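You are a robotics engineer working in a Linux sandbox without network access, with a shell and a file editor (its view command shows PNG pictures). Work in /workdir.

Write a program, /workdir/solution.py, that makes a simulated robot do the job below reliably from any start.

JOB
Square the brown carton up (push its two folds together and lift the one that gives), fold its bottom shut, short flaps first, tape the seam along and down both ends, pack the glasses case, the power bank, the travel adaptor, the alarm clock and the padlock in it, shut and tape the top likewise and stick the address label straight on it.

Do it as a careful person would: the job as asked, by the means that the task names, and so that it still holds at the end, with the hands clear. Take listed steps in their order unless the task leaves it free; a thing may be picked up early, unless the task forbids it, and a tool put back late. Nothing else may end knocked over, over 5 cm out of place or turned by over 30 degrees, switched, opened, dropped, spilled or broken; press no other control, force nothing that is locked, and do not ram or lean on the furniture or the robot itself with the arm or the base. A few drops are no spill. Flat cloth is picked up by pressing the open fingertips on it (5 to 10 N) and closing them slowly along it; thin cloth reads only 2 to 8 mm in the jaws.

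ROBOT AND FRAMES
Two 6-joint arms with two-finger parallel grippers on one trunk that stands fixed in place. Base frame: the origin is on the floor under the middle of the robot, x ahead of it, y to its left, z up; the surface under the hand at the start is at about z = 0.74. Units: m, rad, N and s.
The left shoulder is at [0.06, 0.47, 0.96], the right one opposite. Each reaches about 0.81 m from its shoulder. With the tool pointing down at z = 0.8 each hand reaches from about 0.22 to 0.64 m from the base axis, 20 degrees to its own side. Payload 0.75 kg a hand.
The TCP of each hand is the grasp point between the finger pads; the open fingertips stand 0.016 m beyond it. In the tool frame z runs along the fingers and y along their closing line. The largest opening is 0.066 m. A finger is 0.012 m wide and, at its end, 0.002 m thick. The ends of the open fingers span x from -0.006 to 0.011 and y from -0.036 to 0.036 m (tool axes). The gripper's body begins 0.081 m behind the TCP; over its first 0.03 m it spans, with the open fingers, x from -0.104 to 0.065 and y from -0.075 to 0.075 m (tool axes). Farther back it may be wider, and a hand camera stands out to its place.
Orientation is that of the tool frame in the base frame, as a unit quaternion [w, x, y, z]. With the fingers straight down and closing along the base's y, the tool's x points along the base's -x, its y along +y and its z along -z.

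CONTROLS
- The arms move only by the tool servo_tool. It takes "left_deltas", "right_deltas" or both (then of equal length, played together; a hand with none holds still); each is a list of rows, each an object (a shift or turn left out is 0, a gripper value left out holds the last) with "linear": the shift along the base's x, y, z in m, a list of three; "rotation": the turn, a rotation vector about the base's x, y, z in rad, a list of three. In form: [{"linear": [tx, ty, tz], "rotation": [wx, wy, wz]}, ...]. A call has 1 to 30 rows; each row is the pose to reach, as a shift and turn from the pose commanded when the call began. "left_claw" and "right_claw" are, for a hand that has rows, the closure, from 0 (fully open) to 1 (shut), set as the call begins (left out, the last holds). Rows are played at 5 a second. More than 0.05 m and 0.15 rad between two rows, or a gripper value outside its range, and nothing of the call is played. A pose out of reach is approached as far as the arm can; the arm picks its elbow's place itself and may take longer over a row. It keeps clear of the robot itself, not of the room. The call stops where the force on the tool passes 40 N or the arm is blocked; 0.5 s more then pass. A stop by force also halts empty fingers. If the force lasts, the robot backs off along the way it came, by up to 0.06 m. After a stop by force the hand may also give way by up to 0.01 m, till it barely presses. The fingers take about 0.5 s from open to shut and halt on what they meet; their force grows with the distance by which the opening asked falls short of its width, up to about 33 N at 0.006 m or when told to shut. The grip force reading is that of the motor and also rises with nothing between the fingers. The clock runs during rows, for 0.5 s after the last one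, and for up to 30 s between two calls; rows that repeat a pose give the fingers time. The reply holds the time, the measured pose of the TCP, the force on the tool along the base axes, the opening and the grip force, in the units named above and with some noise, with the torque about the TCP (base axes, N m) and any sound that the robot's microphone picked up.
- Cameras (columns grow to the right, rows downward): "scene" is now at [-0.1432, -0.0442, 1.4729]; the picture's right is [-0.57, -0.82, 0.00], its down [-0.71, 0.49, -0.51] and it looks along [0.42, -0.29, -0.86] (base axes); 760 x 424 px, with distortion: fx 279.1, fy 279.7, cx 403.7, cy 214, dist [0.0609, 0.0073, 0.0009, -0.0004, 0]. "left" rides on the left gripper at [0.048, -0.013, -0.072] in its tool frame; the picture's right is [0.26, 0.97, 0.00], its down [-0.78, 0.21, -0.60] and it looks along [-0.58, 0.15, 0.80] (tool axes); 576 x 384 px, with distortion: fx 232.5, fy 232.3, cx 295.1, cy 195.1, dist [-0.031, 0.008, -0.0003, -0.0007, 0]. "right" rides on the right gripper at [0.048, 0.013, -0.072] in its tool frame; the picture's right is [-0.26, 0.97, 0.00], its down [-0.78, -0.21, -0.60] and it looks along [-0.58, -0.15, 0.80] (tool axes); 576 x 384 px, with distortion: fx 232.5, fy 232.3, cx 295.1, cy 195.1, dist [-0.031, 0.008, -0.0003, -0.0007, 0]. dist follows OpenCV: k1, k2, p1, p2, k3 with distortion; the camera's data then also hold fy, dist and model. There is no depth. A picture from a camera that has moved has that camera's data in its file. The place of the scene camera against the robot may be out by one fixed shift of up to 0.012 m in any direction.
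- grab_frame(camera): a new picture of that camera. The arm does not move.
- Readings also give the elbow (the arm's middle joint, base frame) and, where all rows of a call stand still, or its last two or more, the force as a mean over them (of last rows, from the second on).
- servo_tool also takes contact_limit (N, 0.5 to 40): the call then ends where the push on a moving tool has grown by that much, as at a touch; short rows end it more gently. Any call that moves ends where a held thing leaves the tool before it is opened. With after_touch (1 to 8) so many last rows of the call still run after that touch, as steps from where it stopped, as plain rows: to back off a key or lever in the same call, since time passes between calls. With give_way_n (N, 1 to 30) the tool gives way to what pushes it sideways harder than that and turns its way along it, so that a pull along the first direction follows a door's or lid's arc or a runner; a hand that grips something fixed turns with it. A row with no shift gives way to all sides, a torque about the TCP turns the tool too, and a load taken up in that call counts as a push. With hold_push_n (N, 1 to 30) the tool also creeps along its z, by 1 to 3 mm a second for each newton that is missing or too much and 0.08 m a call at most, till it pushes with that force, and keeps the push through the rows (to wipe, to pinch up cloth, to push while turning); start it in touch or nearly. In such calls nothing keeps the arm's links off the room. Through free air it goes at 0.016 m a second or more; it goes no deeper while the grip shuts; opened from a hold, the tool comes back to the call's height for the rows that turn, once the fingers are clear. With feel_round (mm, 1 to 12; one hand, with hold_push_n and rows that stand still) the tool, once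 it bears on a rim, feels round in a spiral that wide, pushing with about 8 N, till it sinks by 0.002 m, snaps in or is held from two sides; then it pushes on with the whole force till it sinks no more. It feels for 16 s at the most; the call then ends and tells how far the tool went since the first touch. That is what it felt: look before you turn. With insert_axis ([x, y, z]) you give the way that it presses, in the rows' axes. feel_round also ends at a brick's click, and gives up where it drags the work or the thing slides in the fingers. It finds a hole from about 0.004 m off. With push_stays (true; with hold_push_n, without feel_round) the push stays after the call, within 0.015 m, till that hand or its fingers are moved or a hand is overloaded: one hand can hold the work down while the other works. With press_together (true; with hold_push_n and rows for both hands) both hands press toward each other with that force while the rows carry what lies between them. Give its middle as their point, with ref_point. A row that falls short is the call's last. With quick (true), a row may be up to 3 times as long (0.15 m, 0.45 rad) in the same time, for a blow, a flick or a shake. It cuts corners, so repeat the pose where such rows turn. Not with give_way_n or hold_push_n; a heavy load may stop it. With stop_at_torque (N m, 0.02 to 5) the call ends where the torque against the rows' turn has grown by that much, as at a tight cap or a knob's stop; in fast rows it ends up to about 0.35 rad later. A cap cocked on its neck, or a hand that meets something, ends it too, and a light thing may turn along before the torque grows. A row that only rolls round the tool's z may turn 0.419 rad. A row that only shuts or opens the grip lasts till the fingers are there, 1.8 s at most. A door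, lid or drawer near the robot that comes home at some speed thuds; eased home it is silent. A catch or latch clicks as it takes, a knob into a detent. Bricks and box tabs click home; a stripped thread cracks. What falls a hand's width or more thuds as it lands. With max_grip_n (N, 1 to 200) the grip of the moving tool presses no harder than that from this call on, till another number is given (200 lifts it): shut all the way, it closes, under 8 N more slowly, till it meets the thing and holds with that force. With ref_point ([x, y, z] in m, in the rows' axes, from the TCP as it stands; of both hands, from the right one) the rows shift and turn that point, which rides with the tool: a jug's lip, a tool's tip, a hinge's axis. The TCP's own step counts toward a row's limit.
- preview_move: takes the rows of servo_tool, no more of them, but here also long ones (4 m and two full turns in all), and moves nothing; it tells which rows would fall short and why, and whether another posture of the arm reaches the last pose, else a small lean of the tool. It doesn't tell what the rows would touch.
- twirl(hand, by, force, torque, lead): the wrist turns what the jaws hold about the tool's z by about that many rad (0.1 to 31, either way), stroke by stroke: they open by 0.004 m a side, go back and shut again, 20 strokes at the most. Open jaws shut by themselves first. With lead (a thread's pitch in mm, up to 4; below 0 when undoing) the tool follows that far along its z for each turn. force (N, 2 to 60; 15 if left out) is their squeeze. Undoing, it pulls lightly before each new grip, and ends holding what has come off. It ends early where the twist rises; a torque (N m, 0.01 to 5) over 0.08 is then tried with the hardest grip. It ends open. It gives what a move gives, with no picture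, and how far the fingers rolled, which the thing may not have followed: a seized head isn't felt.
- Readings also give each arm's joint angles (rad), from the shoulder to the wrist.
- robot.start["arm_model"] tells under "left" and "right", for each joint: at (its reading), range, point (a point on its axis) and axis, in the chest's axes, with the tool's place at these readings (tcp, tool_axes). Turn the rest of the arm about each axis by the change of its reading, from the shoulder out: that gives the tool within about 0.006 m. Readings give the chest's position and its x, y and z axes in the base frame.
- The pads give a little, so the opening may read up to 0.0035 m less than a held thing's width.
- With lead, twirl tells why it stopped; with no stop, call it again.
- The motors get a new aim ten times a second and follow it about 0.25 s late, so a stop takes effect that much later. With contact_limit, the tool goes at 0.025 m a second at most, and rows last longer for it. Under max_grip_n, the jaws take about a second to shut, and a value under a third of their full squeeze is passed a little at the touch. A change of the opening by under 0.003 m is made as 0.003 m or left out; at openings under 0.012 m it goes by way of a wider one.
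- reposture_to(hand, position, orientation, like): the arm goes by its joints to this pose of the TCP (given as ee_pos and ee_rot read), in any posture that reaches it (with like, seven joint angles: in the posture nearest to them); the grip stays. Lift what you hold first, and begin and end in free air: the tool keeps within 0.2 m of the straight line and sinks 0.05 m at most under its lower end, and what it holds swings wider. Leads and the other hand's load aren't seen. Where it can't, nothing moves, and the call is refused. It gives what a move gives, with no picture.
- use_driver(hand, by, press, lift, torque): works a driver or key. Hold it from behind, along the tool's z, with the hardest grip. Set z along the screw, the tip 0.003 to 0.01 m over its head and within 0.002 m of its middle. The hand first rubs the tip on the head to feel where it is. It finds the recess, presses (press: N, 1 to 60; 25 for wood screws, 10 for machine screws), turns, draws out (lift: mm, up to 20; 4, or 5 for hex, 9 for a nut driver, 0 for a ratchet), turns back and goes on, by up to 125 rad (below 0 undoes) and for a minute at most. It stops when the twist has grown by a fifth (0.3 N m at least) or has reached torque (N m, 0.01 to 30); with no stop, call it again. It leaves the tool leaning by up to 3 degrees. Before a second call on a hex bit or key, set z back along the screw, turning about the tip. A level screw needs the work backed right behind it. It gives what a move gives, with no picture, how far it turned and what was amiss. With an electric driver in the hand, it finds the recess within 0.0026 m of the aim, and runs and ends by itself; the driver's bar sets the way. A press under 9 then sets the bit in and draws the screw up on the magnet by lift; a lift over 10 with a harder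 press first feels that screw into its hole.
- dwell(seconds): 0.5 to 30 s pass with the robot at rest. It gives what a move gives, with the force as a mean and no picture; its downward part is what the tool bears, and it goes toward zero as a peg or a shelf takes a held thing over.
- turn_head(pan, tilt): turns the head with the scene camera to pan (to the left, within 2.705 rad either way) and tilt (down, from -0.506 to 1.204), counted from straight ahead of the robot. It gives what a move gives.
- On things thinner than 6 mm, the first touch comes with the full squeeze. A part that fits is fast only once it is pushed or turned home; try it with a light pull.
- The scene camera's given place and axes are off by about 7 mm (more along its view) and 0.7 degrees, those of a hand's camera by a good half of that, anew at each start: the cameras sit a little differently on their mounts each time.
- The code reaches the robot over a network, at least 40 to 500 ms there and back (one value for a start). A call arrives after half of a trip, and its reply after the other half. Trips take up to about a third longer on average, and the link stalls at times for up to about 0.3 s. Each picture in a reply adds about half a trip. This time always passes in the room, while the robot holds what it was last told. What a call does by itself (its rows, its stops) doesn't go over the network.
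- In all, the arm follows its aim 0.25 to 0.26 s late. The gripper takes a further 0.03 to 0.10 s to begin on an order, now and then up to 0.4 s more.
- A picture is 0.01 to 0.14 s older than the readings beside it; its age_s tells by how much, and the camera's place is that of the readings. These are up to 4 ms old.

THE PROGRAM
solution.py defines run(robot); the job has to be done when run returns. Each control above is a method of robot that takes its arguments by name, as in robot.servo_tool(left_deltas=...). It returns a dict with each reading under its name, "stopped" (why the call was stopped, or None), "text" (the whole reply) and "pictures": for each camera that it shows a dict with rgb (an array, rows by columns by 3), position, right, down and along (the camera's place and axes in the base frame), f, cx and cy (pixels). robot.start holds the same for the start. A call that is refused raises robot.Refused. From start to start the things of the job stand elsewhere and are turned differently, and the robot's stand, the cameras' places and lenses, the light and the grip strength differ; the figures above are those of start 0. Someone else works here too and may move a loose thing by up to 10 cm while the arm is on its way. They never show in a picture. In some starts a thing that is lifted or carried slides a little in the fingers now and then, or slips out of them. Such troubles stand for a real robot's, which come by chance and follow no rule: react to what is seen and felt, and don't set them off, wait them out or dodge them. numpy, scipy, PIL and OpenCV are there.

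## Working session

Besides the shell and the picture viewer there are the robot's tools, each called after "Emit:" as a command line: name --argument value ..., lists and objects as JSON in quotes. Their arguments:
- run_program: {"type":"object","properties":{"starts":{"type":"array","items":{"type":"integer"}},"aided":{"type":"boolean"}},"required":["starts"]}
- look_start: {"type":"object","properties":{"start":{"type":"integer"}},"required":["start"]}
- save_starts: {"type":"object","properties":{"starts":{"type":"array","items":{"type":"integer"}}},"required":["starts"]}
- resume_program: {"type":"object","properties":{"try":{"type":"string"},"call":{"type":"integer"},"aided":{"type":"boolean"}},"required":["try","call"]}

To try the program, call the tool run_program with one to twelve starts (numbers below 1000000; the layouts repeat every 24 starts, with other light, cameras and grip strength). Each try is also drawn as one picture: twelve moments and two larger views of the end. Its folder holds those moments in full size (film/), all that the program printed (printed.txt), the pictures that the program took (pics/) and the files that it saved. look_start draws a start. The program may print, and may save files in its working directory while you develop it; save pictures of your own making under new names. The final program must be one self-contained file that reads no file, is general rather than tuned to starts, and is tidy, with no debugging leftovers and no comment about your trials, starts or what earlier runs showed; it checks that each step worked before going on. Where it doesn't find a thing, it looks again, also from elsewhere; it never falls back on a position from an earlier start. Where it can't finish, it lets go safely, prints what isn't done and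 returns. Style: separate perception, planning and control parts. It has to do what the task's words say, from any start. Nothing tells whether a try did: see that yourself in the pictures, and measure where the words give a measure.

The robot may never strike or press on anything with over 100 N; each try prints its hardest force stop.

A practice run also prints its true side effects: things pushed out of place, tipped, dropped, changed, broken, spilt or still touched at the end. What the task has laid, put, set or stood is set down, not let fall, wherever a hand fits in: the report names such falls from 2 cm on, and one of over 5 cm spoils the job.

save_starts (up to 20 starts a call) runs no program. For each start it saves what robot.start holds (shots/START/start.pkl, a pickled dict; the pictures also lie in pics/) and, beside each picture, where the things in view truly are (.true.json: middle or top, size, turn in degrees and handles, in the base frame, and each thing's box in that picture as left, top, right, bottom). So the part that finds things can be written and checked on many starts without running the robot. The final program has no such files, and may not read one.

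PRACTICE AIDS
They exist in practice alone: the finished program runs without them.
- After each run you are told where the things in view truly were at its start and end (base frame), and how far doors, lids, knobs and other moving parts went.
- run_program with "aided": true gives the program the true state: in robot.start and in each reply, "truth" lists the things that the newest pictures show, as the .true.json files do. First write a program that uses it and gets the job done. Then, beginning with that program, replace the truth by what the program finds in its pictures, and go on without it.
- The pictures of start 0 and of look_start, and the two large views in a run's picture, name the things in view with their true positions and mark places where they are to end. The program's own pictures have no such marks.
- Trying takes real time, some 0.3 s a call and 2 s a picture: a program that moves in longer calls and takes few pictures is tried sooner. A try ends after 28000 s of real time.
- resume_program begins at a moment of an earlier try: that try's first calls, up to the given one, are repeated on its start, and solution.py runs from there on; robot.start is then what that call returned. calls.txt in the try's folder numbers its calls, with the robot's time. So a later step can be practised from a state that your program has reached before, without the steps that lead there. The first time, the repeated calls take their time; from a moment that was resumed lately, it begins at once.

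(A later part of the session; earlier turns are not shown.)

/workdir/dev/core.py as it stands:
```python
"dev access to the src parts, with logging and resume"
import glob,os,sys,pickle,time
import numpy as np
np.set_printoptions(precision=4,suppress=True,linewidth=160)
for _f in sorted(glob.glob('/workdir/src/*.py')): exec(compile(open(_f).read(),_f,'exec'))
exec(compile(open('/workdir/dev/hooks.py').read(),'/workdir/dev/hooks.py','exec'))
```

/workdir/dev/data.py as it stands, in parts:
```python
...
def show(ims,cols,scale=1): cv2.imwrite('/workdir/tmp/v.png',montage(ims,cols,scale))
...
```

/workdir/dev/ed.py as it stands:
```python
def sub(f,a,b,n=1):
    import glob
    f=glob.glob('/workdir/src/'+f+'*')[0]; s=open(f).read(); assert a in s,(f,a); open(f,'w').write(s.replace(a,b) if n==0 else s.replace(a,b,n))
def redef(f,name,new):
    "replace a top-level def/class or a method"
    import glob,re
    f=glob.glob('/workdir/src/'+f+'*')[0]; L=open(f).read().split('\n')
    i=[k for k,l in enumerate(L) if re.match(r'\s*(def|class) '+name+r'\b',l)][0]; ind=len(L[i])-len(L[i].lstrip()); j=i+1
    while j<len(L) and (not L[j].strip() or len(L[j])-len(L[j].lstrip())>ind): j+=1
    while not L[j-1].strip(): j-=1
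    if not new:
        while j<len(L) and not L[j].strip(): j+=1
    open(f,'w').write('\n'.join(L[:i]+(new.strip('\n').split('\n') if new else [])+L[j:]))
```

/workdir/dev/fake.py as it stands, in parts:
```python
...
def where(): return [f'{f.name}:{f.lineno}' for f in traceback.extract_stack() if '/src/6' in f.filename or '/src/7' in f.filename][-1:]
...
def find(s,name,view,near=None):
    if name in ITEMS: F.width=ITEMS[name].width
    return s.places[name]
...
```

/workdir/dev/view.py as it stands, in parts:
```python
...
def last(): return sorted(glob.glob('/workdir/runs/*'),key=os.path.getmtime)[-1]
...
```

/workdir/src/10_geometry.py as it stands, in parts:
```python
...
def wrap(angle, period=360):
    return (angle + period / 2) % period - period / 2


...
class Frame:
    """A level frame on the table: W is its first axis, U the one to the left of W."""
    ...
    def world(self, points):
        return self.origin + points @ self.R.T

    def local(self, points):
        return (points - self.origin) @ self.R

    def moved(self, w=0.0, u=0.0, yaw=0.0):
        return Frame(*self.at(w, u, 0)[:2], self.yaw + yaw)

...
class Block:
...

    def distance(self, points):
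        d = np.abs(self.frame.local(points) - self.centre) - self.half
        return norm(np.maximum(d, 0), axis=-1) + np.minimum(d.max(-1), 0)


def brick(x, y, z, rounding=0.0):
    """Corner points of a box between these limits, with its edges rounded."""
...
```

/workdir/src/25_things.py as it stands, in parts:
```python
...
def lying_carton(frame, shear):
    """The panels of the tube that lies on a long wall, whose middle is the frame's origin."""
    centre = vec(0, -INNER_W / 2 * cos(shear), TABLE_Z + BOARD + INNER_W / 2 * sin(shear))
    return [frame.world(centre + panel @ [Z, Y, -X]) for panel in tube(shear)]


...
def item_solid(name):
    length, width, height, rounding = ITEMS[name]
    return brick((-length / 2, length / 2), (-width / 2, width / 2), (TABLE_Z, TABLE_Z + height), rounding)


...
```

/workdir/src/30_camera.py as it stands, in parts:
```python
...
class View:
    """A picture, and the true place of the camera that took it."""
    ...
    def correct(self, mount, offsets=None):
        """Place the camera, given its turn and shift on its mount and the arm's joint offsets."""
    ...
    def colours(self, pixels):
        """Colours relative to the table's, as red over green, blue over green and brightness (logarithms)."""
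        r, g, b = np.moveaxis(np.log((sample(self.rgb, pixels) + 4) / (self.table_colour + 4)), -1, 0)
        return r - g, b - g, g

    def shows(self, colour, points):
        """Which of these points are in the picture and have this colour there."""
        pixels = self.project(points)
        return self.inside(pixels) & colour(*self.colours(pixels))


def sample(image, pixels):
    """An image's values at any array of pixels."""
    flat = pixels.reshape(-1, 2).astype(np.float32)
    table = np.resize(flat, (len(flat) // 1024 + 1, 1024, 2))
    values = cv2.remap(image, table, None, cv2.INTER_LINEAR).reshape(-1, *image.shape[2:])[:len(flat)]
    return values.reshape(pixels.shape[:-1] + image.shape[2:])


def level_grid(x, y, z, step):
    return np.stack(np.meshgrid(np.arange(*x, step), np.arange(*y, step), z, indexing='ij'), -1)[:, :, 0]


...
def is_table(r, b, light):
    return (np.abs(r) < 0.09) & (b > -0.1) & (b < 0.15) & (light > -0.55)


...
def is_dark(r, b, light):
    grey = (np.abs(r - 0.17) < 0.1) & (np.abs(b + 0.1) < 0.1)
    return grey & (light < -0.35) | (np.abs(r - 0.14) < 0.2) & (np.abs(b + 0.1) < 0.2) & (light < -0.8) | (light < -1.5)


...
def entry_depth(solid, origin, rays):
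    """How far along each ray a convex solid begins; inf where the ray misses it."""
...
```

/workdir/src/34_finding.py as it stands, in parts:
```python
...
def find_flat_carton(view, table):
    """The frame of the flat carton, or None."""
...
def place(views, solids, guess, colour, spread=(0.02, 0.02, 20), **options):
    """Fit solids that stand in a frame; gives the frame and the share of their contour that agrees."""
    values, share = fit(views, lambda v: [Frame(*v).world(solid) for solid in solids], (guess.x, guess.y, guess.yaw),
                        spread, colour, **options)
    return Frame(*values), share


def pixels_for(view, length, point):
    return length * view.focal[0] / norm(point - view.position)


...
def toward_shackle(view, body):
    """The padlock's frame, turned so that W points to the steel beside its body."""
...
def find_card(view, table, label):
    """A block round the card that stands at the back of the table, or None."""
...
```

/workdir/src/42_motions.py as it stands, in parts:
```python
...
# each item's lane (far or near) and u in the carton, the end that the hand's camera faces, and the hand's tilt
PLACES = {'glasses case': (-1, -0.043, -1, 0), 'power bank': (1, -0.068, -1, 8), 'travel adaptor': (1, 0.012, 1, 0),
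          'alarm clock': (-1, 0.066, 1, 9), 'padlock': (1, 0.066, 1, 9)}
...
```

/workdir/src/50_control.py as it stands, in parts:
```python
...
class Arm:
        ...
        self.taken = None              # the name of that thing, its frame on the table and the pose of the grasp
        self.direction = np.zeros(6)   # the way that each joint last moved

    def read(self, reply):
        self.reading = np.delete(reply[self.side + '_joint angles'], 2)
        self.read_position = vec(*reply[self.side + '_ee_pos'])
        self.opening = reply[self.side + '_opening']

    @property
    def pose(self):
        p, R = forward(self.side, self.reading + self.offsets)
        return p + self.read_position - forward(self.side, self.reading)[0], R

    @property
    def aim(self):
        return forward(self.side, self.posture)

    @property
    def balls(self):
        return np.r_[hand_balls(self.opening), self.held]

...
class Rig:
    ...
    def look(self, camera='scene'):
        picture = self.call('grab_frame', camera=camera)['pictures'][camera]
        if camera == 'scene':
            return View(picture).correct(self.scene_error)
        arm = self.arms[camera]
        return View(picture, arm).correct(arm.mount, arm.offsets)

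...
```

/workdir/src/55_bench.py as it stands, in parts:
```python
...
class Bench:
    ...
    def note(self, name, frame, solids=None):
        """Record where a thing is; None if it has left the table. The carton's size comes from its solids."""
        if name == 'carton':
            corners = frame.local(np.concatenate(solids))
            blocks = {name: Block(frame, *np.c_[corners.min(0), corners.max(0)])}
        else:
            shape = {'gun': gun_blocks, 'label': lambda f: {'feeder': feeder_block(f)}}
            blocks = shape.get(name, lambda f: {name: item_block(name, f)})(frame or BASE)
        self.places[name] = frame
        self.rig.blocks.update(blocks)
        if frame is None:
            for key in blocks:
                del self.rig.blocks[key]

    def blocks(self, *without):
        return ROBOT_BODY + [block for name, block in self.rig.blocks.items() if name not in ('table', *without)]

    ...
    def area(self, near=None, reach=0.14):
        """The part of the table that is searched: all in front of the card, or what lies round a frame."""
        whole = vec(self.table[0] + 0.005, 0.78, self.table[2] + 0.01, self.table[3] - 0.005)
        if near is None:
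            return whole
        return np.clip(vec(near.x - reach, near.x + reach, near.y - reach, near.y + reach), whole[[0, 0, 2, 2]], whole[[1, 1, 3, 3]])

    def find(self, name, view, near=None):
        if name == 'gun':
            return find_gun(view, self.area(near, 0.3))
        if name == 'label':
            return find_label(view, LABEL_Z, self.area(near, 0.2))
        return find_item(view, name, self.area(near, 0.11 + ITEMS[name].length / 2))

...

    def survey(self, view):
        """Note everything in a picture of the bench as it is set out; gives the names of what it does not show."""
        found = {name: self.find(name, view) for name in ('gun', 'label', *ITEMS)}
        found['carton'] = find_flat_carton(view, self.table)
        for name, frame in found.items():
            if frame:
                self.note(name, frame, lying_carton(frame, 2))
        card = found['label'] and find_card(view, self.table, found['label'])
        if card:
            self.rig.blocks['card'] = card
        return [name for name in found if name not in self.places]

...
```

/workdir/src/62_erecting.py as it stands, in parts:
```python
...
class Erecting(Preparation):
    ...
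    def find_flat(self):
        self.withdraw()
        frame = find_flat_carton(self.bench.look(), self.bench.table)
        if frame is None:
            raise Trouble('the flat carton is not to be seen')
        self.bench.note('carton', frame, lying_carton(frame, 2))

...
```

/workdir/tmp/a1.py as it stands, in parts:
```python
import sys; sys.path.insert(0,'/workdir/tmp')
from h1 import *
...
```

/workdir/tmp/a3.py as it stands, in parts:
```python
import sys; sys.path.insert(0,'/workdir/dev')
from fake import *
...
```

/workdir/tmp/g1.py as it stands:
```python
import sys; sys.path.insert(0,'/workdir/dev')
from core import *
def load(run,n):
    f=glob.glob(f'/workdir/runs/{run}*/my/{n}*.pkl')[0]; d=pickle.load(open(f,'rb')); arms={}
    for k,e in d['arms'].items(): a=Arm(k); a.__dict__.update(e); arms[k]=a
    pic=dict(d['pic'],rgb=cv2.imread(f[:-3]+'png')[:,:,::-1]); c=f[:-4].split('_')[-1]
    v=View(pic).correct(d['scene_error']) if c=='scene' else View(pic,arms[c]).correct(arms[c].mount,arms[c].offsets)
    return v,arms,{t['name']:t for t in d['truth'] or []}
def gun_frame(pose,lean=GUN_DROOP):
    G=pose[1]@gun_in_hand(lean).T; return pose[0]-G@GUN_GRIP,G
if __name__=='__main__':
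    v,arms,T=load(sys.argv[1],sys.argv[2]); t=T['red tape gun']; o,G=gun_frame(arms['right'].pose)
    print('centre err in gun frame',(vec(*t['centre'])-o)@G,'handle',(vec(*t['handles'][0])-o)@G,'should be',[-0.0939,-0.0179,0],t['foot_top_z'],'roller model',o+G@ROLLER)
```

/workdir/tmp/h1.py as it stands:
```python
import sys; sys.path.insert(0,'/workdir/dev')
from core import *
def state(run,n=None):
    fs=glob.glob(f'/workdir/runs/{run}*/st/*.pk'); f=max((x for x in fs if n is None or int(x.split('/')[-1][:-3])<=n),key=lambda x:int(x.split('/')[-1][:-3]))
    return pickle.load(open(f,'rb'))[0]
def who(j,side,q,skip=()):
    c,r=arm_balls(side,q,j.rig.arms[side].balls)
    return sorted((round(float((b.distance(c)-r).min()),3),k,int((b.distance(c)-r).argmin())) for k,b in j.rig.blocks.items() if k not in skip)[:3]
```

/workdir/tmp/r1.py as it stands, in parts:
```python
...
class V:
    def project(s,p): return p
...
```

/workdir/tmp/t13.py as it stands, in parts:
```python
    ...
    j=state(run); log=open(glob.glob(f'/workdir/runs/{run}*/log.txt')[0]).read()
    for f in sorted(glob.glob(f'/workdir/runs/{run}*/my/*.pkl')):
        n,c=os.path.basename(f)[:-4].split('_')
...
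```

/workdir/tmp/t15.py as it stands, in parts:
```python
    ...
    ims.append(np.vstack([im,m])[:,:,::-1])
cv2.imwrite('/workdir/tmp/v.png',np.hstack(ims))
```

```bash
cd /workdir; sed -n '/^# colours/,/^class Outline/p;/^def is_/,/^class Outline/p' src/30_camera.py | awk '!s[$0]++' | head -90; sed -n '/^class Outline/,/^def improve/p' src/30_camera.py;  sed -n '/^def find_label/,$p' src/34_finding.py; sed -n '/^def item_solid/,$p' src/25_things.py
```

```text
def is_table(r, b, light):
    return (np.abs(r) < 0.09) & (b > -0.1) & (b < 0.15) & (light > -0.55)

def is_board(r, b, light):
    return (r > 0.22) & (b < -0.28) & (b > -1.1) & (r < 0.16 - 0.7 * b) & (light > -1.5)
def is_dark(r, b, light):
    grey = (np.abs(r - 0.17) < 0.1) & (np.abs(b + 0.1) < 0.1)
    return grey & (light < -0.35) | (np.abs(r - 0.14) < 0.2) & (np.abs(b + 0.1) < 0.2) & (light < -0.8) | (light < -1.5)
def is_white(r, b, light):
    return (np.abs(r - 0.16) < 0.09) & (np.abs(b + 0.13) < 0.11) & (light > -0.12)
def is_white_or_shaded(r, b, light):
    return is_white(r, b, light + 0.45)
def is_purple(r, b, light):
    return (r > 0.3) & (b > 0.22)
def is_navy(r, b, light):
    return (r < -0.2) & (b > 0.13)
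def is_green(r, b, light):
    return (r < -0.13) & (b < -0.25)
def is_pale_green(r, b, light):
    return (r < 0.12) & (b < -0.1) & (light > -0.1)
def is_brass(r, b, light):
    return (r > 0.15) & (r < 0.1 - 0.42 * b) & (b < -0.75)
def is_red_or_orange(r, b, light):
    return (r > 0.5) & (r > 0.25 - 0.35 * b) & (b < 0.1)
def is_tape(r, b, light):
    return (r > 0.42) & (b < -0.8)
def either(*colours):
    return lambda *values: np.any([colour(*values) for colour in colours], 0)
# ======================================================================== perception: fitting shapes
def entry_depth(solid, origin, rays):
    """How far along each ray a convex solid begins; inf where the ray misses it."""
    planes = ConvexHull(solid).equations
    slope = rays @ planes[:, :3].T
    depth = -(planes[:, :3] @ origin + planes[:, 3]) / np.where(slope == 0, 1e-12, slope)
    near, far = np.where(slope < 0, depth, 0).max(1), np.where(slope >= 0, depth, np.inf).min(1)
    return np.where(near < far, near, np.inf)
class Outline:
class Outline:
    """Points on the visible contours of convex solids, each matched with an edge in a picture.

    The edge has the solids' colour on its inner side. One with the colour `cover` on its outer side is taken for
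    something in front. Contours within the silhouette count only with `inner`.
    """

    def __init__(self, view, solids, colour, reach, cover=is_dark, inner=False):
        self.view = view
        corners = np.concatenate(solids)
        self.ends, self.share, owner = self.spread(view, solids)
        points = self.points(corners)
        pixels = view.project(points)
        along = view.project(points + 1e-4 * (corners[self.ends[:, 1]] - corners[self.ends[:, 0]])) - pixels
        self.normals = along[:, ::-1] * (1, -1) / (norm(along, axis=1, keepdims=True) + 1e-12)
        keep = view.inside(pixels, 4) & ((points - view.position) @ view.axes[:, 2] > 0.03)
        within = np.zeros(len(points), bool)
        if len(solids) > 1 and len(points):
            rays, beside = points - view.position, view.rays(pixels + 2.5 * self.normals)
            for i, solid in enumerate(solids):
                keep &= (owner == i) | (entry_depth(solid, view.position, rays) > 1 - 0.002 / norm(rays, axis=1))
                within |= (owner != i) & np.isfinite(entry_depth(solid, view.position, beside))
        keep &= inner | ~within
        self.expected = keep.sum()
        offsets = self.search(pixels[keep], self.normals[keep], within[keep], colour, cover, reach)
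        keep[keep] = np.isfinite(offsets)
        self.ends, self.share, self.normals = self.ends[keep], self.share[keep], self.normals[keep]
        self.found = pixels[keep] + offsets[np.isfinite(offsets), None] * self.normals

    @staticmethod
    def spread(view, solids):
        """For points spread round each solid's contour: the corners they lie between, where, and the solid."""
        ends, share, owner, first = [], [], [], 0
        for number, solid in enumerate(solids):
            directions = np.r_[[ZERO], solid - view.position]
            hull = ConvexHull(directions)
            touching = (hull.simplices == 0).any(1)
            pairs = np.sort(hull.simplices[touching])[:, 1:] - 1
            directions = directions[1:] / norm(directions[1:], axis=1, keepdims=True)
            backward = (np.cross(*directions[pairs.T]) * hull.equations[touching, :3]).sum(1) > 0
            pairs[backward] = pairs[backward, ::-1]
            lengths = np.r_[0, np.cumsum(norm(directions[pairs[:, 0]] - directions[pairs[:, 1]], axis=1))]
            marks = np.linspace(0, lengths[-1], int(np.clip(lengths[-1] * view.focal[0] / 4, 0, 150)), endpoint=False)
            place = np.interp(marks + lengths[-1] / 400, lengths, np.arange(len(lengths)))
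            ends.append(first + pairs[place.astype(int)])
            share.append(place % 1)
            owner.append(np.full(len(place), number))
            first += len(solid)
        return np.concatenate(ends), np.concatenate(share), np.concatenate(owner)

    def search(self, pixels, normals, within, colour, cover, reach):
        """The offset along each normal of the likeliest edge; nan where there is none."""
        steps = np.arange(-reach - 3, reach + 3.1, 0.5)
        lines = pixels[:, None] + steps[:, None] * normals[:, None]
        tangents = normals[:, None, ::-1] * (1, -1)
        rgb = sum(sample(self.view.rgb, lines + k * tangents) for k in (-1, 0, 1)) / (3 * self.view.table_colour)
        change = rgb[:, 8:-4] - rgb[:, 4:-8]
        level = change.mean(-1, keepdims=True)
        strength = np.hypot(norm(change - level, axis=-1), level[..., 0] * np.where(within, 1, 0.3)[:, None])
        values = self.view.colours(lines)
        own, covered = colour(*values), cover(*values) | ~self.view.inside(lines, 0)
        fits = own[:, 1:-11] & ~covered[:, 12:] & ~covered[:, 11:-1] & (within[:, None] | ~own[:, 11:-1])
        before, here, after = strength[:, :-2], strength[:, 1:-1], strength[:, 2:]
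        peaks = fits[:, 1:-1] & (here > before) & (here >= after) & (here > 0.03)
        score = peaks * np.minimum(here, 0.25) / (1 + (steps[7:-7] / reach) ** 2 * 2)
        best = np.arange(len(score)), score.argmax(1)
        bend = np.minimum(before[best] - 2 * here[best] + after[best], -1e-9)
        return np.where(score[best] > 0, steps[7:-7][best[1]] + 0.25 * (before[best] - after[best]) / bend, np.nan)

    def points(self, corners):
        a, b = corners[self.ends[:, 0]], corners[self.ends[:, 1]]
        return a + self.share[:, None] * (b - a)

    def errors(self, corners):
        """How many pixels the solids with these corners lie from the matched edges."""
        return ((self.view.project(self.points(corners)) - self.found) * self.normals).sum(1)


def improve(errors, values, prior, spread, tolerance, rounds=4):
def find_label(view, z, area):
    """The frame of the label on the level z, with W along it and away from the robot; or None."""
    found, paper = [(None, 0.4)], either(is_white, is_green)
    for points in patches(view, paper, z, area, closing=0.012)[:4]:
        guess, length, width = rectangle(points)
        if 0.7 < length / LABEL_LENGTH < 1.3 and 0.7 < width / LABEL_WIDTH < 1.3:
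            found.append(place([view], [label_solid(z)], Frame(guess.x, guess.y, wrap(guess.yaw, 180)), paper,
                               cover=is_purple))
    return max(found, key=lambda result: result[1])[0]


def find_card(view, table, label):
    """A block round the card that stands at the back of the table, or None."""
    feeder = label.world(brick((-0.08, 0.09), (-0.07, 0.07), (TABLE_Z, LABEL_Z + 0.01)))
    for points in patches(view, is_white, TABLE_Z, (0.6, 1.0, table[2] + 0.1, table[3] - 0.1), closing=0.02)[:1]:
        points = points[np.isinf(entry_depth(feeder, view.position, points - view.position))]
        if len(points) > 1000:
            corners = points[ConvexHull(points[:, :2]).vertices]
            edges = np.roll(corners, -1, 0) - corners
            foot = np.argmax(-edges[:, 1] - np.abs(edges[:, 0]))
            frame = Frame(*corners[foot, :2], heading(edges[foot]) + 90)
            w, u, _ = frame.local(points).T
            return Block(frame, (-0.005, 0.15), (u[w < 0.04].min() - 0.01, u[w < 0.04].max() + 0.01), (0, 1.02))
    return None


def item_solid(name):
    length, width, height, rounding = ITEMS[name]
    return brick((-length / 2, length / 2), (-width / 2, width / 2), (TABLE_Z, TABLE_Z + height), rounding)


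def item_block(name, frame):
    length, width, height, _ = ITEMS[name]
    return Block(frame, (-length / 2, length / 2 + SHACKLE * (name == 'padlock')), (-width / 2, width / 2), (0, TABLE_Z + height))


def gun_solids():
    """The gun's handle and roll. Its x runs from handle to roll, its z along the roll's axis."""
    return [brick((-0.15, -0.025), (-0.028, -0.006), (-0.017, 0.017), 0.005), drum(0.04, 0.011, 0.055, (-0.024, 0.0245))]


def tape_solids():
    """The tape on the gun: the roll, the free span, and the turn round the roller."""
    span = np.array([(x, y + d, z) for x, y in ((0.0872, 0.035), (0.1323, -0.0534)) for d in (0, 0.001) for z in (-0.024, 0.024)])
    return [gun_solids()[1], span, drum(*ROLLER[:2], ROLLER_RADIUS, (-0.024, 0.024))]


def gun_blocks(frame):
    return {'gun': Block(frame, (-0.02, 0.157), (-0.062, 0.066), (0, 0.797)),
            'gun handle': Block(frame, (-0.152, 0), (-0.03, -0.004), (0, 0.788))}


def label_solid(z):
    return brick((-LABEL_LENGTH / 2, LABEL_LENGTH / 2), (-LABEL_WIDTH / 2, LABEL_WIDTH / 2), (z, z + 0.0005))


def feeder_block(label):
    return Block(label, (-LABEL_LENGTH / 2, 0.08), (-0.06, 0.06), (0, LABEL_Z + 0.002))
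```

```bash
cd /workdir; cat > tmp/i1.py <<'E'
"item finder over stored pictures"
import sys; sys.path.insert(0,'/workdir/tmp')
from g1 import *
from h1 import state
def cases(runs,cams,every=1):
    for run in runs:
        for d in sorted(glob.glob(f'/workdir/runs/{run}*')):
            r=os.path.basename(d)+'/'; last={}; k=0
            sts=sorted(int(os.path.basename(x)[:-3]) for x in glob.glob(d+'/st/*.pk'))
            for f in sorted(glob.glob(d+'/my/*.pkl')):
                n,c=os.path.basename(f)[:-4].split('_')
                if int(n)<44 or c[0] not in cams: continue
                dd=pickle.load(open(f,'rb')); 
                if not dd['scene_error'].any(): continue
                T={t['name']:t for t in dd['truth'] or []}
                key=(c,tuple(tuple(T[x]['centre']) for x in ITEMS if x in T))
                if c=='scene' and key in last: continue
                last[key]=1
                j=pickle.load(open(f'{d}/st/{max(s for s in sts if s<int(n))}.pk','rb'))[0]
                arms={}
                for s,e in dd['arms'].items(): a=Arm(s); a.__dict__.update(e); arms[s]=a
                pic=dict(dd['pic'],rgb=cv2.imread(f[:-3]+'png')[:,:,::-1])
                v=View(pic).correct(dd['scene_error']) if c=='scene' else View(pic,arms[c]).correct(arms[c].mount,arms[c].offsets)
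                v.table_colour=j.bench.tints[c]
                if c=='scene' and any(np.abs(a.posture-AWAY).max()>0.05 for a in arms.values()): continue
                yield f'{r[:3]}.{r[9:-1]}:{n}',v,arms,T,j
def err(name,f,t):
    if f is None: return None
    g=Frame(*t['centre'][:2],t['yaw']); d=g.local(f.moved(w=0.0135*(name=='padlock')).origin)[:2]*1000
    return d.round().astype(int),round(wrap(f.yaw-g.yaw,180 if name in('glasses case','power bank') else 90))
if __name__=='__main__':
    E={k:[] for k in ITEMS}
    for tag,v,arms,T,j in cases(sys.argv[1:],'s'):
        for name in ITEMS:
            t=T.get(name)
            if not t or t['centre'][2]>0.762 or j.rig.blocks['carton'].distance(vec(*t['centre']))<0: continue
            e=err(name,j.bench.find(name,v),t)
            if e is None or norm(e[0])>12 or abs(e[1])>12: print(tag,name.split()[-1][:4],t['centre'][:2],e,end=' | ',flush=True)
            else: E[name].append((norm(e[0]),abs(e[1])))
    print()
    for k,e in E.items(): print(k,len(e),np.percentile(e,(50,95),axis=0).T.round(1).tolist())
E
time python3 tmp/i1.py 112 113
```

```text
112.16:076 adap [0.365, -0.084] (array([1, 4]), -14) | 112.16:096 adap [0.365, -0.084] (array([1, 3]), -15) | 112.16:110 adap [0.484, -0.778] (array([21,  7]), 1) | 112.16:119 adap [0.484, -0.778] (array([21,  7]), 1) | 112.16:133 adap [0.484, -0.778] (array([21,  7]), 1) | 112.16:142 adap [0.484, -0.778] (array([21,  7]), 1) | 112.16:436 adap [0.484, -0.778] (array([21,  7]), 1) | 112.16:455 adap [0.484, -0.778] (array([18,  6]), 2) | 112.16:470 adap [0.484, -0.778] (array([21,  7]), 1) | 112.16:486 adap [0.484, -0.778] (array([21,  7]), 1) | 112.16:507 adap [0.484, -0.778] (array([21,  7]), 2) | 112.16:524 adap [0.484, -0.778] (array([21,  7]), 1) | 112.3:094 padl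 [0.603, 0.049] (array([-11,  -3]), 31) | 113.1:092 adap [0.352, -0.957] (array([17, 18]), 1) | 113.1:107 adap [0.353, -0.953] (array([19, 20]), 3) | 113.1:107 padl [0.289, -1.009] (array([ 12, -27]), 17) | 113.1:123 padl [0.289, -1.009] (array([ 24, -16]), -6) | 113.2:065 bank [0.393, -0.936] (array([15,  5]), 7) | 113.2:079 bank [0.393, -0.936] (array([15,  5]), 6) | 113.2:093 bank [0.393, -0.936] (array([15,  5]), 6) | 113.2:107 bank [0.393, -0.936] (array([15,  5]), 6) | 113.2:121 bank [0.393, -0.936] (array([15,  5]), 6) | 113.2:137 bank [0.393, -0.936] (array([16,  3]), 9) | 113.5:065 bank [0.256, -0.941] (array([ 1, 13]), -19) | 113.5:081 bank [0.256, -0.941] (array([-4, 16]), -20) | 113.5:095 bank [0.256, -0.941] None | 113.5:121 bank [0.256, -0.941] (array([-3, 15]), -20) | 113.6:111 adap [0.421, -0.763] (array([-23,  -3]), 2) | 113.7:065 adap [0.407, -0.086] (array([185, 324]), -36) | 113.7:081 adap [0.407, -0.086] (array([186, 324]), -36) | 
glasses case 54 [[4.0, 7.1], [1.0, 2.0]]
power bank 52 [[5.0, 8.2], [0.0, 2.0]]
travel adaptor 49 [[5.1, 8.1], [1.0, 10.0]]
alarm clock 69 [[5.4, 10.3], [2.0, 8.6]]
padlock 70 [[3.2, 11.2], [2.0, 8.2]]
real	0m56.149s
user	0m54.212s
sys	0m0.424s
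```

```bash
cd /workdir; cat > tmp/a1.py <<'E'
import sys; sys.path.insert(0,'/workdir/tmp')
from i1 import *
want={'112.16:110':'travel adaptor','113.1:107':'padlock','113.2:065':'power bank','113.5:095':'power bank','113.6:111':'travel adaptor','113.7:065':'travel adaptor','113.2:079':'travel adaptor','113.1:092':'travel adaptor'}
rows=[[],[]]
for tag,v,arms,T,j in cases(['112_start16','113_start1','113_start2','113_start5','113_start6','113_start7'],'s'):
    if tag not in want: continue
    name=want[tag]; t=T.get(name) or dict(centre=[0.46,0.2,0.759],yaw=0); c=v.project(vec(*t['centre'])).round().astype(int); S=4; h=28
    x0,y0=c-h; pix=np.stack(np.meshgrid(x0+(np.arange(2*h*S)+0.5)/S-0.5,y0+(np.arange(2*h*S)+0.5)/S-0.5),-1)
    im=np.ascontiguousarray(sample(v.rgb,pix)[:,:,::-1].astype(np.uint8)); m=np.zeros_like(im); vals=v.colours(pix)
    m[...,1]=ITEM_LOOKS[name][0](*vals)*200; m[...,2]=ITEM_LOOKS[name][1](*vals)*255; m[...,0]=is_table(*vals)*150
    for f,col in((Frame(*t['centre'][:2],t['yaw']),(0,255,0)),(j.bench.find(name,v),(0,0,255))):
        if f: cv2.polylines(im,[cv2.convexHull(((v.project(f.world(item_solid(name)))-(x0,y0)+0.5)*S).astype(np.int32))],True,col,1)
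    cv2.putText(im,tag,(2,12),0,0.45,(0,0,0),1); rows[0].append(im); rows[1].append(m)
cv2.imwrite('tmp/v.png',np.vstack([np.hstack(r) for r in rows]))
E
python3 tmp/a1.py
```

```text
(no output)
```

View /workdir/tmp/v.png

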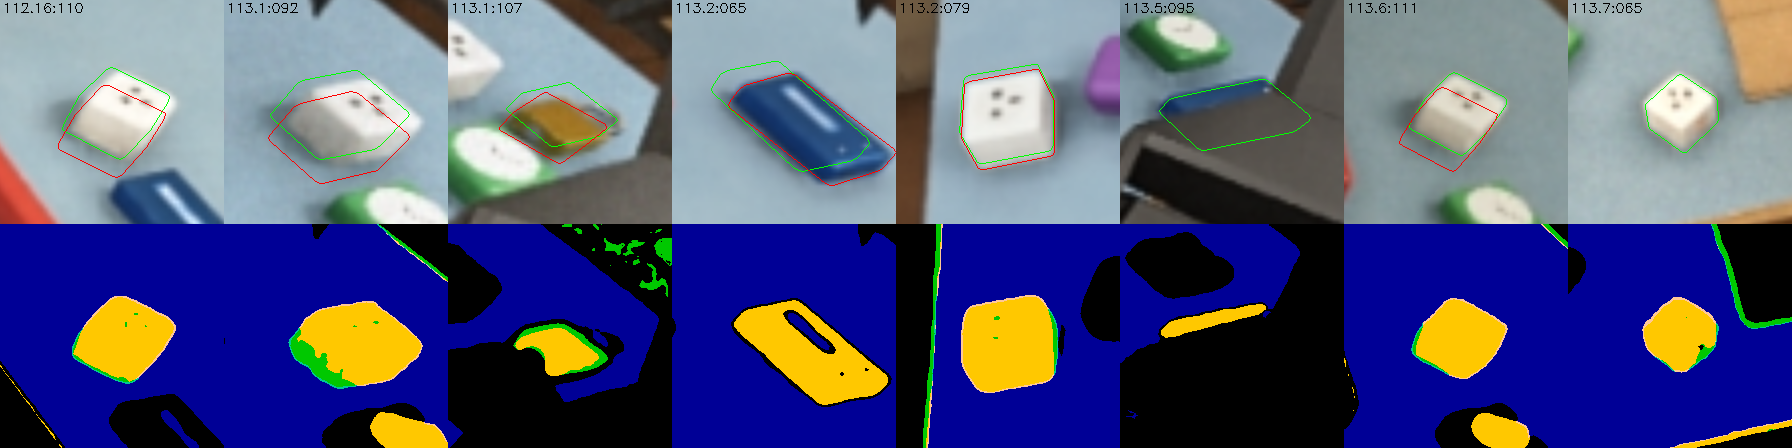

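```bash
cd /workdir; cat > tmp/i2.py <<'E'
import sys; sys.path.insert(0,'/workdir/tmp')
from i1 import *
E={k:[] for k in ITEMS}
for tag,v,arms,T,j in cases(sys.argv[1:],'lr'):
    for name in ITEMS:
        t=T.get(name); p=j.bench.places.get(name)
        if not t or not p or t['centre'][2]>0.762 or norm(arms[v.side].pose[0]-t['centre'])>0.1 or min((norm(arms[v.side].pose[0]-T[k]['centre']),k) for k in ITEMS if k in T)[1]!=name: continue
        e=err(name,j.bench.find(name,v,p),t)
        if e is None or norm(e[0])>6 or abs(e[1])>6: print(tag,v.side[0],name.split()[-1][:4],e and (e[0].tolist(),e[1]),'prior',err(name,p,t)[0],end=' | ',flush=True)
        else: E[name].append((norm(e[0]),abs(e[1])))
print()
for k,e in E.items(): print(k,len(e),np.percentile(e,(50,95),axis=0).T.round(1).tolist())
E
python3 tmp/i2.py 112 113; sed -n '/^def arm_balls/,/^def clearance/p' src/20_arm.py src/40_route.py; grep -n "ROBOT_BODY =" -A3 src/*.py | head
```

```text
112.3:115 r cloc ([-4, 8], 0) prior [-4  7] | 113.1:110 r adap ([-4, 12], 0) prior [13 20] | 113.1:112 r adap ([-2, 12], 0) prior [-4 12] | 113.2:053 r bank ([-4, -7], -1) prior [ 0 -8] | 113.2:068 l adap ([8, 4], 0) prior [8 2] | 113.2:082 l case ([-6, 2], 0) prior [-3  5] | 113.2:096 r cloc ([6, -2], 0) prior [7 0] | 113.2:110 l cloc ([7, 5], -1) prior [4 0] | 113.4:052 l case ([-14, 14], 1) prior [-11  13] | 113.6:082 r cloc ([6, -2], 0) prior [ 4 -3] | 113.6:084 r cloc ([6, -2], -1) prior [ 6 -2] | 113.8:082 l case ([-35, 0], 0) prior [1 0] | 113.8:097 l case ([-35, 0], 0) prior [1 0] | 113.8:112 l case ([-35, 0], 0) prior [1 0] | 113.8:127 l case ([-35, 0], -1) prior [2 0] | 113.8:151 l case ([-35, 0], -1) prior [2 0] | 113.8:166 l case ([-35, 0], 0) prior [2 0] | 113.8:181 l case ([-35, 0], 0) prior [1 0] | 113.8:196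 l case ([-35, 0], 0) prior [1 0] | 113.8:220 l case ([-34, 0], -1) prior [2 0] | 113.8:235 l case ([-34, 0], 0) prior [2 0] | 113.8:250 l case ([-35, 0], 0) prior [1 0] | 113.8:265 l case ([-35, 0], 0) prior [1 0] | 113.8:289 l case ([-35, 0], 0) prior [2 0] | 113.8:304 l case ([-35, 0], 0) prior [1 0] | 113.8:319 l case ([-35, 0], 0) prior [1 0] | 113.8:334 l case ([-35, 0], 0) prior [2 0] | 
glasses case 11 [[3.2, 5.0], [0.0, 0.5]]
power bank 13 [[2.2, 5.3], [0.0, 1.0]]
travel adaptor 19 [[3.2, 5.4], [0.0, 1.3]]
alarm clock 16 [[2.8, 4.8], [1.0, 2.2]]
padlock 12 [[3.2, 4.9], [1.0, 4.0]]
def arm_balls(side, q, hand):
    """Centres (..., balls, 3) and radii of the balls that fill a whole arm."""
    elbow, wrist, tcp, axes = chain(side, q)
    links = [elbow + f * (wrist - elbow) for f in (0, 0.2, 0.4, 0.6, 0.8)]
    links += [elbow + f * (SHOULDER[side] - elbow) for f in (0.2, 0.4)]
    centres = np.concatenate([tcp[..., None, :] + hand[:, :3] @ axes[5].swapaxes(-1, -2), np.stack(links, -2)], -2)
    return centres, np.r_[hand[:, 3], [0.04] * len(links)]


# ======================================================================== planning

JOINT_REACH = vec(0.5, 0.5, 0.4, 0.15, 0.2, 0.1)      # about how far the hand goes per rad of each joint
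ROBOT_BODY = [Block(BASE, (-0.5, 0.18), (-0.59, 0.59), (0, 0.835))] + [
    Block(Frame(0.06, y, 0), (-0.07, 0.06), (-0.06, 0.06), (0, 1.0)) for y in (0.47, -0.47)]


def clearance(side, q, hand, blocks, other=None):
src/40_route.py:4:ROBOT_BODY = [Block(BASE, (-0.5, 0.18), (-0.59, 0.59), (0, 0.835))] + [
src/40_route.py-5-    Block(Frame(0.06, y, 0), (-0.07, 0.06), (-0.06, 0.06), (0, 1.0)) for y in (0.47, -0.47)]
src/40_route.py-6-
src/40_route.py-7-
```

```bash
cd /workdir; python3 - <<'E'
import pickle,glob
for f in sorted(glob.glob('runs/113_start4/my/0[4-8]*.pkl'))[1:9]:
    d=pickle.load(open(f,'rb')); t={t['name']:t for t in d['truth']}.get('glasses case'); print(f[-14:],t and (t['centre'],t['yaw']),d['arms']['left']['offsets'].round(3) if 'left' in f else '')
E
sed -n '/WHERE 54/,+22p' runs/113_start4/log.txt | cut -c1-110; grep CAL runs/113*/log.txt | cut -c10-
```

```text
/043_right.pkl ([0.391, 0.138, 0.757], 92.0) 
/046_scene.pkl ([0.391, 0.138, 0.757], 92.0) 
/049_scene.pkl ([0.391, 0.138, 0.757], 92.0) 
y/052_left.pkl ([0.404, 0.155, 0.757], 91.0) [-0.029 -0.01   0.012  0.056  0.012 -0.055]
/066_scene.pkl ([0.446, 0.19, 0.757], 91.0) 
/069_right.pkl ([0.446, 0.19, 0.757], 91.0) 
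/080_scene.pkl ([0.446, 0.19, 0.757], 91.0) 
/083_right.pkl ([0.446, 0.19, 0.757], 91.0) 
WHERE 54 Stopped attempt:19 clear_next:208 <genexpr>:208 put_aside:217 carry:168 take:136 move:170 play:152
[55 t=157] l p=[0.4   0.136 0.791] e=[0 0 0] re=[0 0 0] f=[-2  1  0] op=0.0659
[55 t=157] r p=[ 0.176 -0.615  1.088] e=[ 0  0 -1] re=[0 0 0] f=[0 0 1] op=0.0659
[56 t=158] l p=[0.4   0.136 0.791] e=[0 0 0] re=[0 0 0] f=[0 0 1] op=0.0659
[57 t=160] l p=[0.396 0.139 0.867] e=[-2  2 -4] re=[0 0 0] f=[ 1 -2 -7] op=0.0659
[58 t=161] r p=[ 0.176 -0.615  1.088] e=[ 0  0 -1] re=[0 0 0] f=[0 0 1] op=0.0659
[59 t=162] r p=[ 0.168 -0.606  1.165] e=[ 1 -1 -2] re=[0 0 0] f=[-2  2 -8] op=0.0659
[60 t=167] l p=[0.176 0.617 1.086] e=[ 1  1 -3] re=[0 0 0] f=[4 4 4] op=0.0659
[61 t=168] r p=[ 0.176 -0.616  1.091] e=[ 1 -1  2] re=[0 0 0] f=[ 2 -3  6] op=0.0659
[62 t=168] l p=[0.175 0.615 1.085] e=[-1 -1 -4] re=[0 0 0] f=[ 1  0 -6] op=0.0659
[63 t=169] r p=[ 0.175 -0.617  1.09 ] e=[ 0 -1  0] re=[0 0 0] f=[ 3 -2  5] op=0.0659
[64 t=170] l p=[0.175 0.615 1.085] e=[-1 -1 -4] re=[0 0 0] f=[ 0  0 -5] op=0.0659
[65 t=171] r p=[ 0.175 -0.616  1.089] e=[ 0 -1  0] re=[0 0 0] f=[ 3 -1  5] op=0.0659
MOVE padlock ('right', (180, 90, 0, 0), (0.3400, -0.8600, 150.0))
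[67 t=176] l p=[0.175 0.615 1.086] e=[-1 -1 -3] re=[0 0 0] f=[ 1  0 -2] op=0.0659
[68 t=181] r p=[ 0.486 -0.106  0.83 ] e=[-1  2  1] re=[0 0 0] f=[-13 -11   2] op=0.0659
[70 t=183] r p=[ 0.487 -0.106  0.812] e=[0 2 3] re=[0 0 0] f=[3 2 4] op=0.054
[71 t=184] r p=[ 0.486 -0.106  0.761] e=[0 1 2] re=[0 0 0] f=[-1  0  4] op=0.054
[72 t=186] r p=[ 0.487 -0.106  0.76 ] e=[0 1 1] re=[0 0 0] f=[3 3 6] op=0.0373
[73 t=188] r p=[ 0.486 -0.107  0.811] e=[-1  0 -3] re=[0 0 0] f=[ 0  0 -8] op=0.0373
[74 t=195] r p=[ 0.342 -0.864  0.81 ] e=[-1 -2  1] re=[0 0 0] f=[ 1 -4  3] op=0.0373
[75 t=196] r p=[ 0.342 -0.864  0.761] e=[-1 -2  2] re=[0 0 0] f=[ 0 -1  4] op=0.0373
[76 t=198] r p=[ 0.342 -0.863  0.76 ] e=[-1 -2  1] re=[0 0 0] f=[ 0 -1  3] op=0.0532
start1/log.txt:CAL share 0.88
start2/log.txt:CAL share 0.83
start3/log.txt:CAL share 0.83
start4/log.txt:CAL share 0.84
start5/log.txt:CAL share 0.91
start6/log.txt:CAL share 0.9
start7/log.txt:CAL share 0.82
start8/log.txt:CAL share 0.89
```

```bash
cd /workdir; cat > tmp/e1.py <<'E'
import sys; sys.path.insert(0,'/workdir/dev')
from ed import *
redef('34','find_item','''
def footprints(view, colour, area, height, step):
    """A grid on the table, with 1 where a thing of this colour and height may stand, -1 where not, 0 if unseen."""
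    grid = level_grid(area[:2], area[2:], TABLE_Z, step)
    pixels = view.project(grid + np.multiply.outer((0.15, 0.5, 0.85), height * Z)[:, None, None])
    values, inside = view.colours(pixels), view.inside(pixels)
    own = colour(*values) & inside
    return grid, np.where((inside & ~own & ~is_dark(*values)).any(0), -1, own.any(0)).astype(np.float32)


def find_item(view, name, area, cover=(), step=0.003):
    """The frame of an item within this area of the table, but not behind the blocks `cover`; or None."""
    item, (colour, telltale, rival) = ITEMS[name], ITEM_LOOKS[name]
    grid, own = footprints(view, colour, area, item.height, step)
    telling, rivalling = (view.shows(c, grid + 0.6 * item.height * Z).astype(np.float32) for c in (telltale, rival))
    telling[own == 0] = 0.5
    allowed = np.ones(own.shape, bool)
    for block in cover:
        allowed &= np.isinf(entry_depth(block.corners, view.position, grid.reshape(-1, 3) + item.height * Z - view.position)).reshape(own.shape)
    extent = step * (int(item.length / 2 / step) + 8.5)
    window = level_grid((step / 2 - extent, extent), (step / 2 - extent, extent), 0, step)
    best = 0.35, None
    for yaw in range(0, 180 if item.length > 1.5 * item.width else 90, 10):
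        beyond = (np.abs(Frame(0, 0, yaw).local(window)[..., :2]) - (item.length / 2, item.width / 2)).max(-1)
        inner, ring = (part / part.sum() for part in (beyond < 0, (beyond > 0.003) & (beyond < 0.012)))
        score = allowed * (cv2.filter2D(own, -1, inner - ring) / 2 + np.minimum(cv2.filter2D(own, -1, inner) - 0.3, 0)
                           + np.minimum(3 * cv2.filter2D(telling - 3 * rivalling, -1, inner) - 0.5, 0))
        if score.max() > best[0]:
            best = score.max(), Frame(*grid.reshape(-1, 3)[score.argmax(), :2], yaw)
    if best[1] is None:
        return None
    guess = toward_shackle(view, best[1]) if name == 'padlock' else best[1]
    reach = max(pixels_for(view, 0.015, guess.at(0, 0, TABLE_Z)), 4)
    view.score = best[0]
    return place([view], [item_solid(name)], guess, colour, (0.012, 0.012, 8), reaches=np.geomspace(reach, 2, 5))[0]
''')
sub('10',"    def distance(self, points):","""    @property
    def corners(self):
        return self.frame.world(brick(*np.c_[self.centre - self.half, self.centre + self.half]))

    def distance(self, points):""")
sub('55',"        return find_item(view, name, self.area(near, 0.11 + ITEMS[name].length / 2))","""        cover = [block for key, block in self.rig.blocks.items() if key in ('feeder', 'card') and view.side is None]
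        return find_item(view, name, self.area(near, 0.11 + ITEMS[name].length / 2), cover)""")
redef('55','survey','''
    def survey(self, view):
        """Note everything in a picture of the bench as it is set out; gives the names of what it does not show."""
        for name in ('carton', 'gun', 'label', *ITEMS):
            frame = self.find(name, view)
            if frame:
                self.note(name, frame, lying_carton(frame, 2))
            if frame and name == 'label':
                self.rig.blocks['card'] = find_card(view, self.table, frame) or self.rig.blocks['card']
        return [name for name in ('carton', 'gun', 'label', *ITEMS) if name not in self.places]
''')
sub('55',"""        if name == 'gun':
            return find_gun""","""        if name == 'carton':
            return find_flat_carton(view, self.table)
        if name == 'gun':
            return find_gun""")
sub('62',"frame = find_flat_carton(self.bench.look(), self.bench.table)","frame = self.bench.find('carton', self.bench.look())")
E
python3 tmp/e1.py; sed -i "s/else: E\[name\].append((norm(e\[0\]),abs(e\[1\])))/else: E[name].append((norm(e[0]),abs(e[1]),v.score))/; s/np.percentile(e,(50,95),axis=0).T.round(1)/np.percentile(e,(0,50,95),axis=0).T.round(2)/" tmp/i1.py tmp/i2.py; (python3 tmp/i2.py 112 113 > tmp/o2 &) ; time python3 tmp/i1.py 112 113; cat tmp/o2; grep -n "def level_grid" -A6 src/*.py
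```

```text
112.14:063 bank [0.427, 0.128] None | 112.14:079 bank [0.427, 0.128] None | 112.16:045 adap [0.365, -0.084] (array([1, 4]), -15) | 112.16:045 cloc [0.49, -0.034] None | 112.16:045 padl [0.554, 0.075] None | 112.16:062 bank [0.377, 0.022] None | 112.16:062 adap [0.365, -0.084] None | 112.16:062 padl [0.554, 0.075] None | 112.16:076 adap [0.365, -0.084] None | 112.16:076 padl [0.554, 0.075] None | 112.16:096 adap [0.365, -0.084] None | 112.16:096 cloc [0.585, -0.164] None | 112.16:096 padl [0.554, 0.075] None | 112.16:110 cloc [0.585, -0.164] None | 112.16:110 padl [0.554, 0.075] None | 112.16:119 cloc [0.543, -0.092] None | 112.16:119 padl [0.554, 0.075] None | 112.16:133 padl [0.554, 0.075] None | 112.16:142 padl [0.478, 0.123] (array([  8, -17]), 39) | 112.16:436 case [0.36, 0.022] (array([-19,   2]), 1) | 112.16:436 padl [0.478, 0.123] (array([ 10, -17]), 40) | 112.16:455 padl [0.478, 0.123] (array([  7, -16]), 43) | 112.16:470 case [0.421, -0.036] (array([13,  1]), 1) | 112.16:470 padl [0.478, 0.123] (array([  3, -19]), 34) | 112.16:486 padl [0.478, 0.123] (array([ 10, -17]), 39) | 112.16:507 padl [0.478, 0.123] (array([ 10, -16]), 40) | 112.16:524 padl [0.478, 0.123] (array([ 10, -17]), 40) | 112.16:544 padl [0.478, 0.123] (array([  9, -17]), 39) | 112.16:560 padl [0.478, 0.123] (array([ 10, -17]), 38) | 112.16:576 padl [0.478, 0.123] (array([  8, -17]), 39) | 112.3:065 adap [0.417, -0.104] (array([-804, -557]), 41) | 112.3:065 cloc [0.505, -0.119] None | 112.3:065 padl [0.603, 0.049] (array([ -6, -15]), 21) | 112.3:079 adap [0.417, -0.104] (array([-804, -557]), 41) | 112.3:079 cloc [0.505, -0.119] None | 112.3:079 padl [0.603, 0.049] (array([ -7, -14]), 21) | 112.3:094 cloc [0.505, -0.119] (array([-86,  -5]), 39) | 112.3:112 cloc [0.505, -0.119] (array([-117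,   48]), -43) | 112.3:112 padl [0.603, 0.049] (array([ -1, -23]), 27) | 112.3:126 padl [0.603, 0.049] (array([ -4, -14]), 27) | 113.1:063 cloc [0.445, -0.071] None | 113.1:063 padl [0.606, -0.265] None | 113.1:078 padl [0.606, -0.265] None | 113.1:092 padl [0.606, -0.265] None | 113.1:107 padl [0.289, -1.009] (array([ 12, -28]), 17) | 113.1:123 padl [0.289, -1.009] (array([23, -8]), -6) | 113.2:065 case [0.468, 0.088] (array([27,  5]), -1) | 113.2:065 bank [0.393, -0.936] (array([15,  6]), 1) | 113.2:065 adap [0.361, -0.107] None | 113.2:065 cloc [0.495, -0.143] None | 113.2:065 padl [0.636, -0.128] None | 113.2:079 case [0.468, 0.088] (array([28,  5]), -1) | 113.2:079 bank [0.393, -0.936] (array([14,  5]), 1) | 113.2:079 cloc [0.495, -0.143] (array([-165, -312]), -33) | 113.2:079 padl [0.636, -0.128] None | 113.2:093 bank [0.393, -0.936] (array([15,  6]), 1) | 113.2:093 cloc [0.495, -0.143] None | 113.2:093 padl [0.636, -0.128] None | 113.2:107 bank [0.393, -0.936] (array([15,  6]), 1) | 113.2:107 cloc [0.444, -0.078] None | 113.2:107 padl [0.636, -0.128] None | 113.2:121 bank [0.393, -0.936] (array([15,  6]), 1) | 113.2:121 padl [0.636, -0.128] None | 113.2:137 bank [0.393, -0.936] (array([15,  6]), 1) | 113.3:062 adap [0.417, -0.104] (array([-808, -561]), -9) | 113.3:062 cloc [0.505, -0.119] None | 113.3:076 adap [0.417, -0.104] (array([-808, -561]), -9) | 113.3:076 cloc [0.505, -0.119] None | 113.3:090 cloc [0.505, -0.119] (array([-144,   10]), 41) | 113.3:108 cloc [0.438, -0.08] (array([-66,  95]), 22) | 113.4:066 bank [0.336, -0.13] None | 113.4:066 padl [0.472, -0.101] (array([  9, -23]), 25) | 113.4:080 bank [0.336, -0.13] None | 113.5:048 bank [0.431, -0.06] None | 113.5:048 cloc [0.339, -0.153] None | 113.5:048 padl [0.572, -0.167] None | 113.5:065 bank [0.256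, -0.941] None | 113.5:065 cloc [0.339, -0.153] (array([ 28, -72]), 32) | 113.5:065 padl [0.572, -0.167] None | 113.5:081 bank [0.256, -0.941] None | 113.5:081 padl [0.572, -0.167] None | 113.5:095 bank [0.256, -0.941] None | 113.5:095 padl [0.572, -0.167] None | 113.5:121 bank [0.256, -0.941] None | 113.6:064 adap [0.315, -0.051] None | 113.6:064 cloc [0.471, 0.043] None | 113.6:079 adap [0.315, -0.051] None | 113.6:095 adap [0.315, -0.051] None | 113.7:065 bank [0.438, 0.081] None | 113.7:065 adap [0.407, -0.086] None | 113.7:065 cloc [0.522, 0.024] (array([-1,  1]), 23) | 113.7:065 padl [0.634, -0.103] None | 113.7:081 bank [0.438, 0.081] None | 113.7:081 adap [0.407, -0.086] None | 113.7:081 cloc [0.522, 0.024] (array([-2,  2]), 22) | 113.7:081 padl [0.385, -0.78] (array([-12, -24]), 40) | 113.8:046 case [0.403, 0.157] None | 113.8:065 case [0.403, 0.157] None | 113.8:079 case [0.403, 0.157] None | 
glasses case 47 [[1.0, 4.0, 7.21], [0.0, 1.0, 2.0], [0.84, 0.87, 0.9]]
power bank 44 [[2.0, 5.52, 8.25], [0.0, 0.0, 2.85], [0.4, 0.67, 0.72]]
travel adaptor 52 [[1.0, 5.1, 7.82], [0.0, 1.0, 4.0], [0.53, 0.91, 0.99]]
alarm clock 47 [[1.0, 5.39, 7.26], [0.0, 2.0, 8.7], [0.52, 0.91, 0.96]]
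padlock 35 [[1.0, 3.16, 10.2], [0.0, 4.0, 9.3], [0.46, 0.79, 0.81]]
112.16:580 l padl ([-5, -2], 26) prior [-3  1] | 112.3:115 r cloc ([-4, 8], 0) prior [-4  7] | 113.1:110 r adap ([-4, 12], 0) prior [13 20] | 113.1:112 r adap ([-3, 12], 0) prior [-4 12] | 113.2:053 r bank ([-4, -7], -1) prior [ 0 -8] | 113.2:068 l adap ([8, 4], 0) prior [8 2] | 113.2:082 l case ([-6, 2], 0) prior [-3  5] | 113.2:096 r cloc ([6, -2], 0) prior [7 0] | 113.2:110 l cloc ([7, 5], 0) prior [4 0] | 113.3:111 l cloc ([-5, 6], 0) prior [1 2] | 113.4:052 l case ([-14, 14], 1) prior [-11  13] | 113.6:082 r cloc ([5, 6], 0) prior [ 4 -3] | 113.6:084 r cloc ([6, -2], -1) prior [ 6 -2] | 
glasses case 27 [[1.41, 2.24, 4.7], [0.0, 0.0, 0.0], [0.57, 0.59, 0.84]]
power bank 13 [[2.0, 2.24, 5.33], [0.0, 0.0, 1.0], [0.38, 0.8, 0.85]]
travel adaptor 19 [[1.0, 3.0, 5.45], [0.0, 0.0, 1.3], [0.84, 0.98, 0.99]]
alarm clock 15 [[1.0, 2.83, 4.31], [0.0, 0.0, 1.0], [0.69, 0.88, 0.92]]
padlock 11 [[1.0, 3.16, 4.47], [0.0, 1.0, 4.5], [0.77, 0.84, 0.88]]
src/30_camera.py:66:def level_grid(x, y, z, step):
src/30_camera.py-67-    return np.stack(np.meshgrid(np.arange(*x, step), np.arange(*y, step), z, indexing='ij'), -1)[:, :, 0]
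src/30_camera.py-68-
src/30_camera.py-69-
src/30_camera.py-70-def table_colour(views):
src/30_camera.py-71-    """The colour of the table top, which is the bluest large area ahead of the robot."""
src/30_camera.py-72-    colours = []
real	1m40.135s
user	2m2.204s
sys	0m5.288s
```

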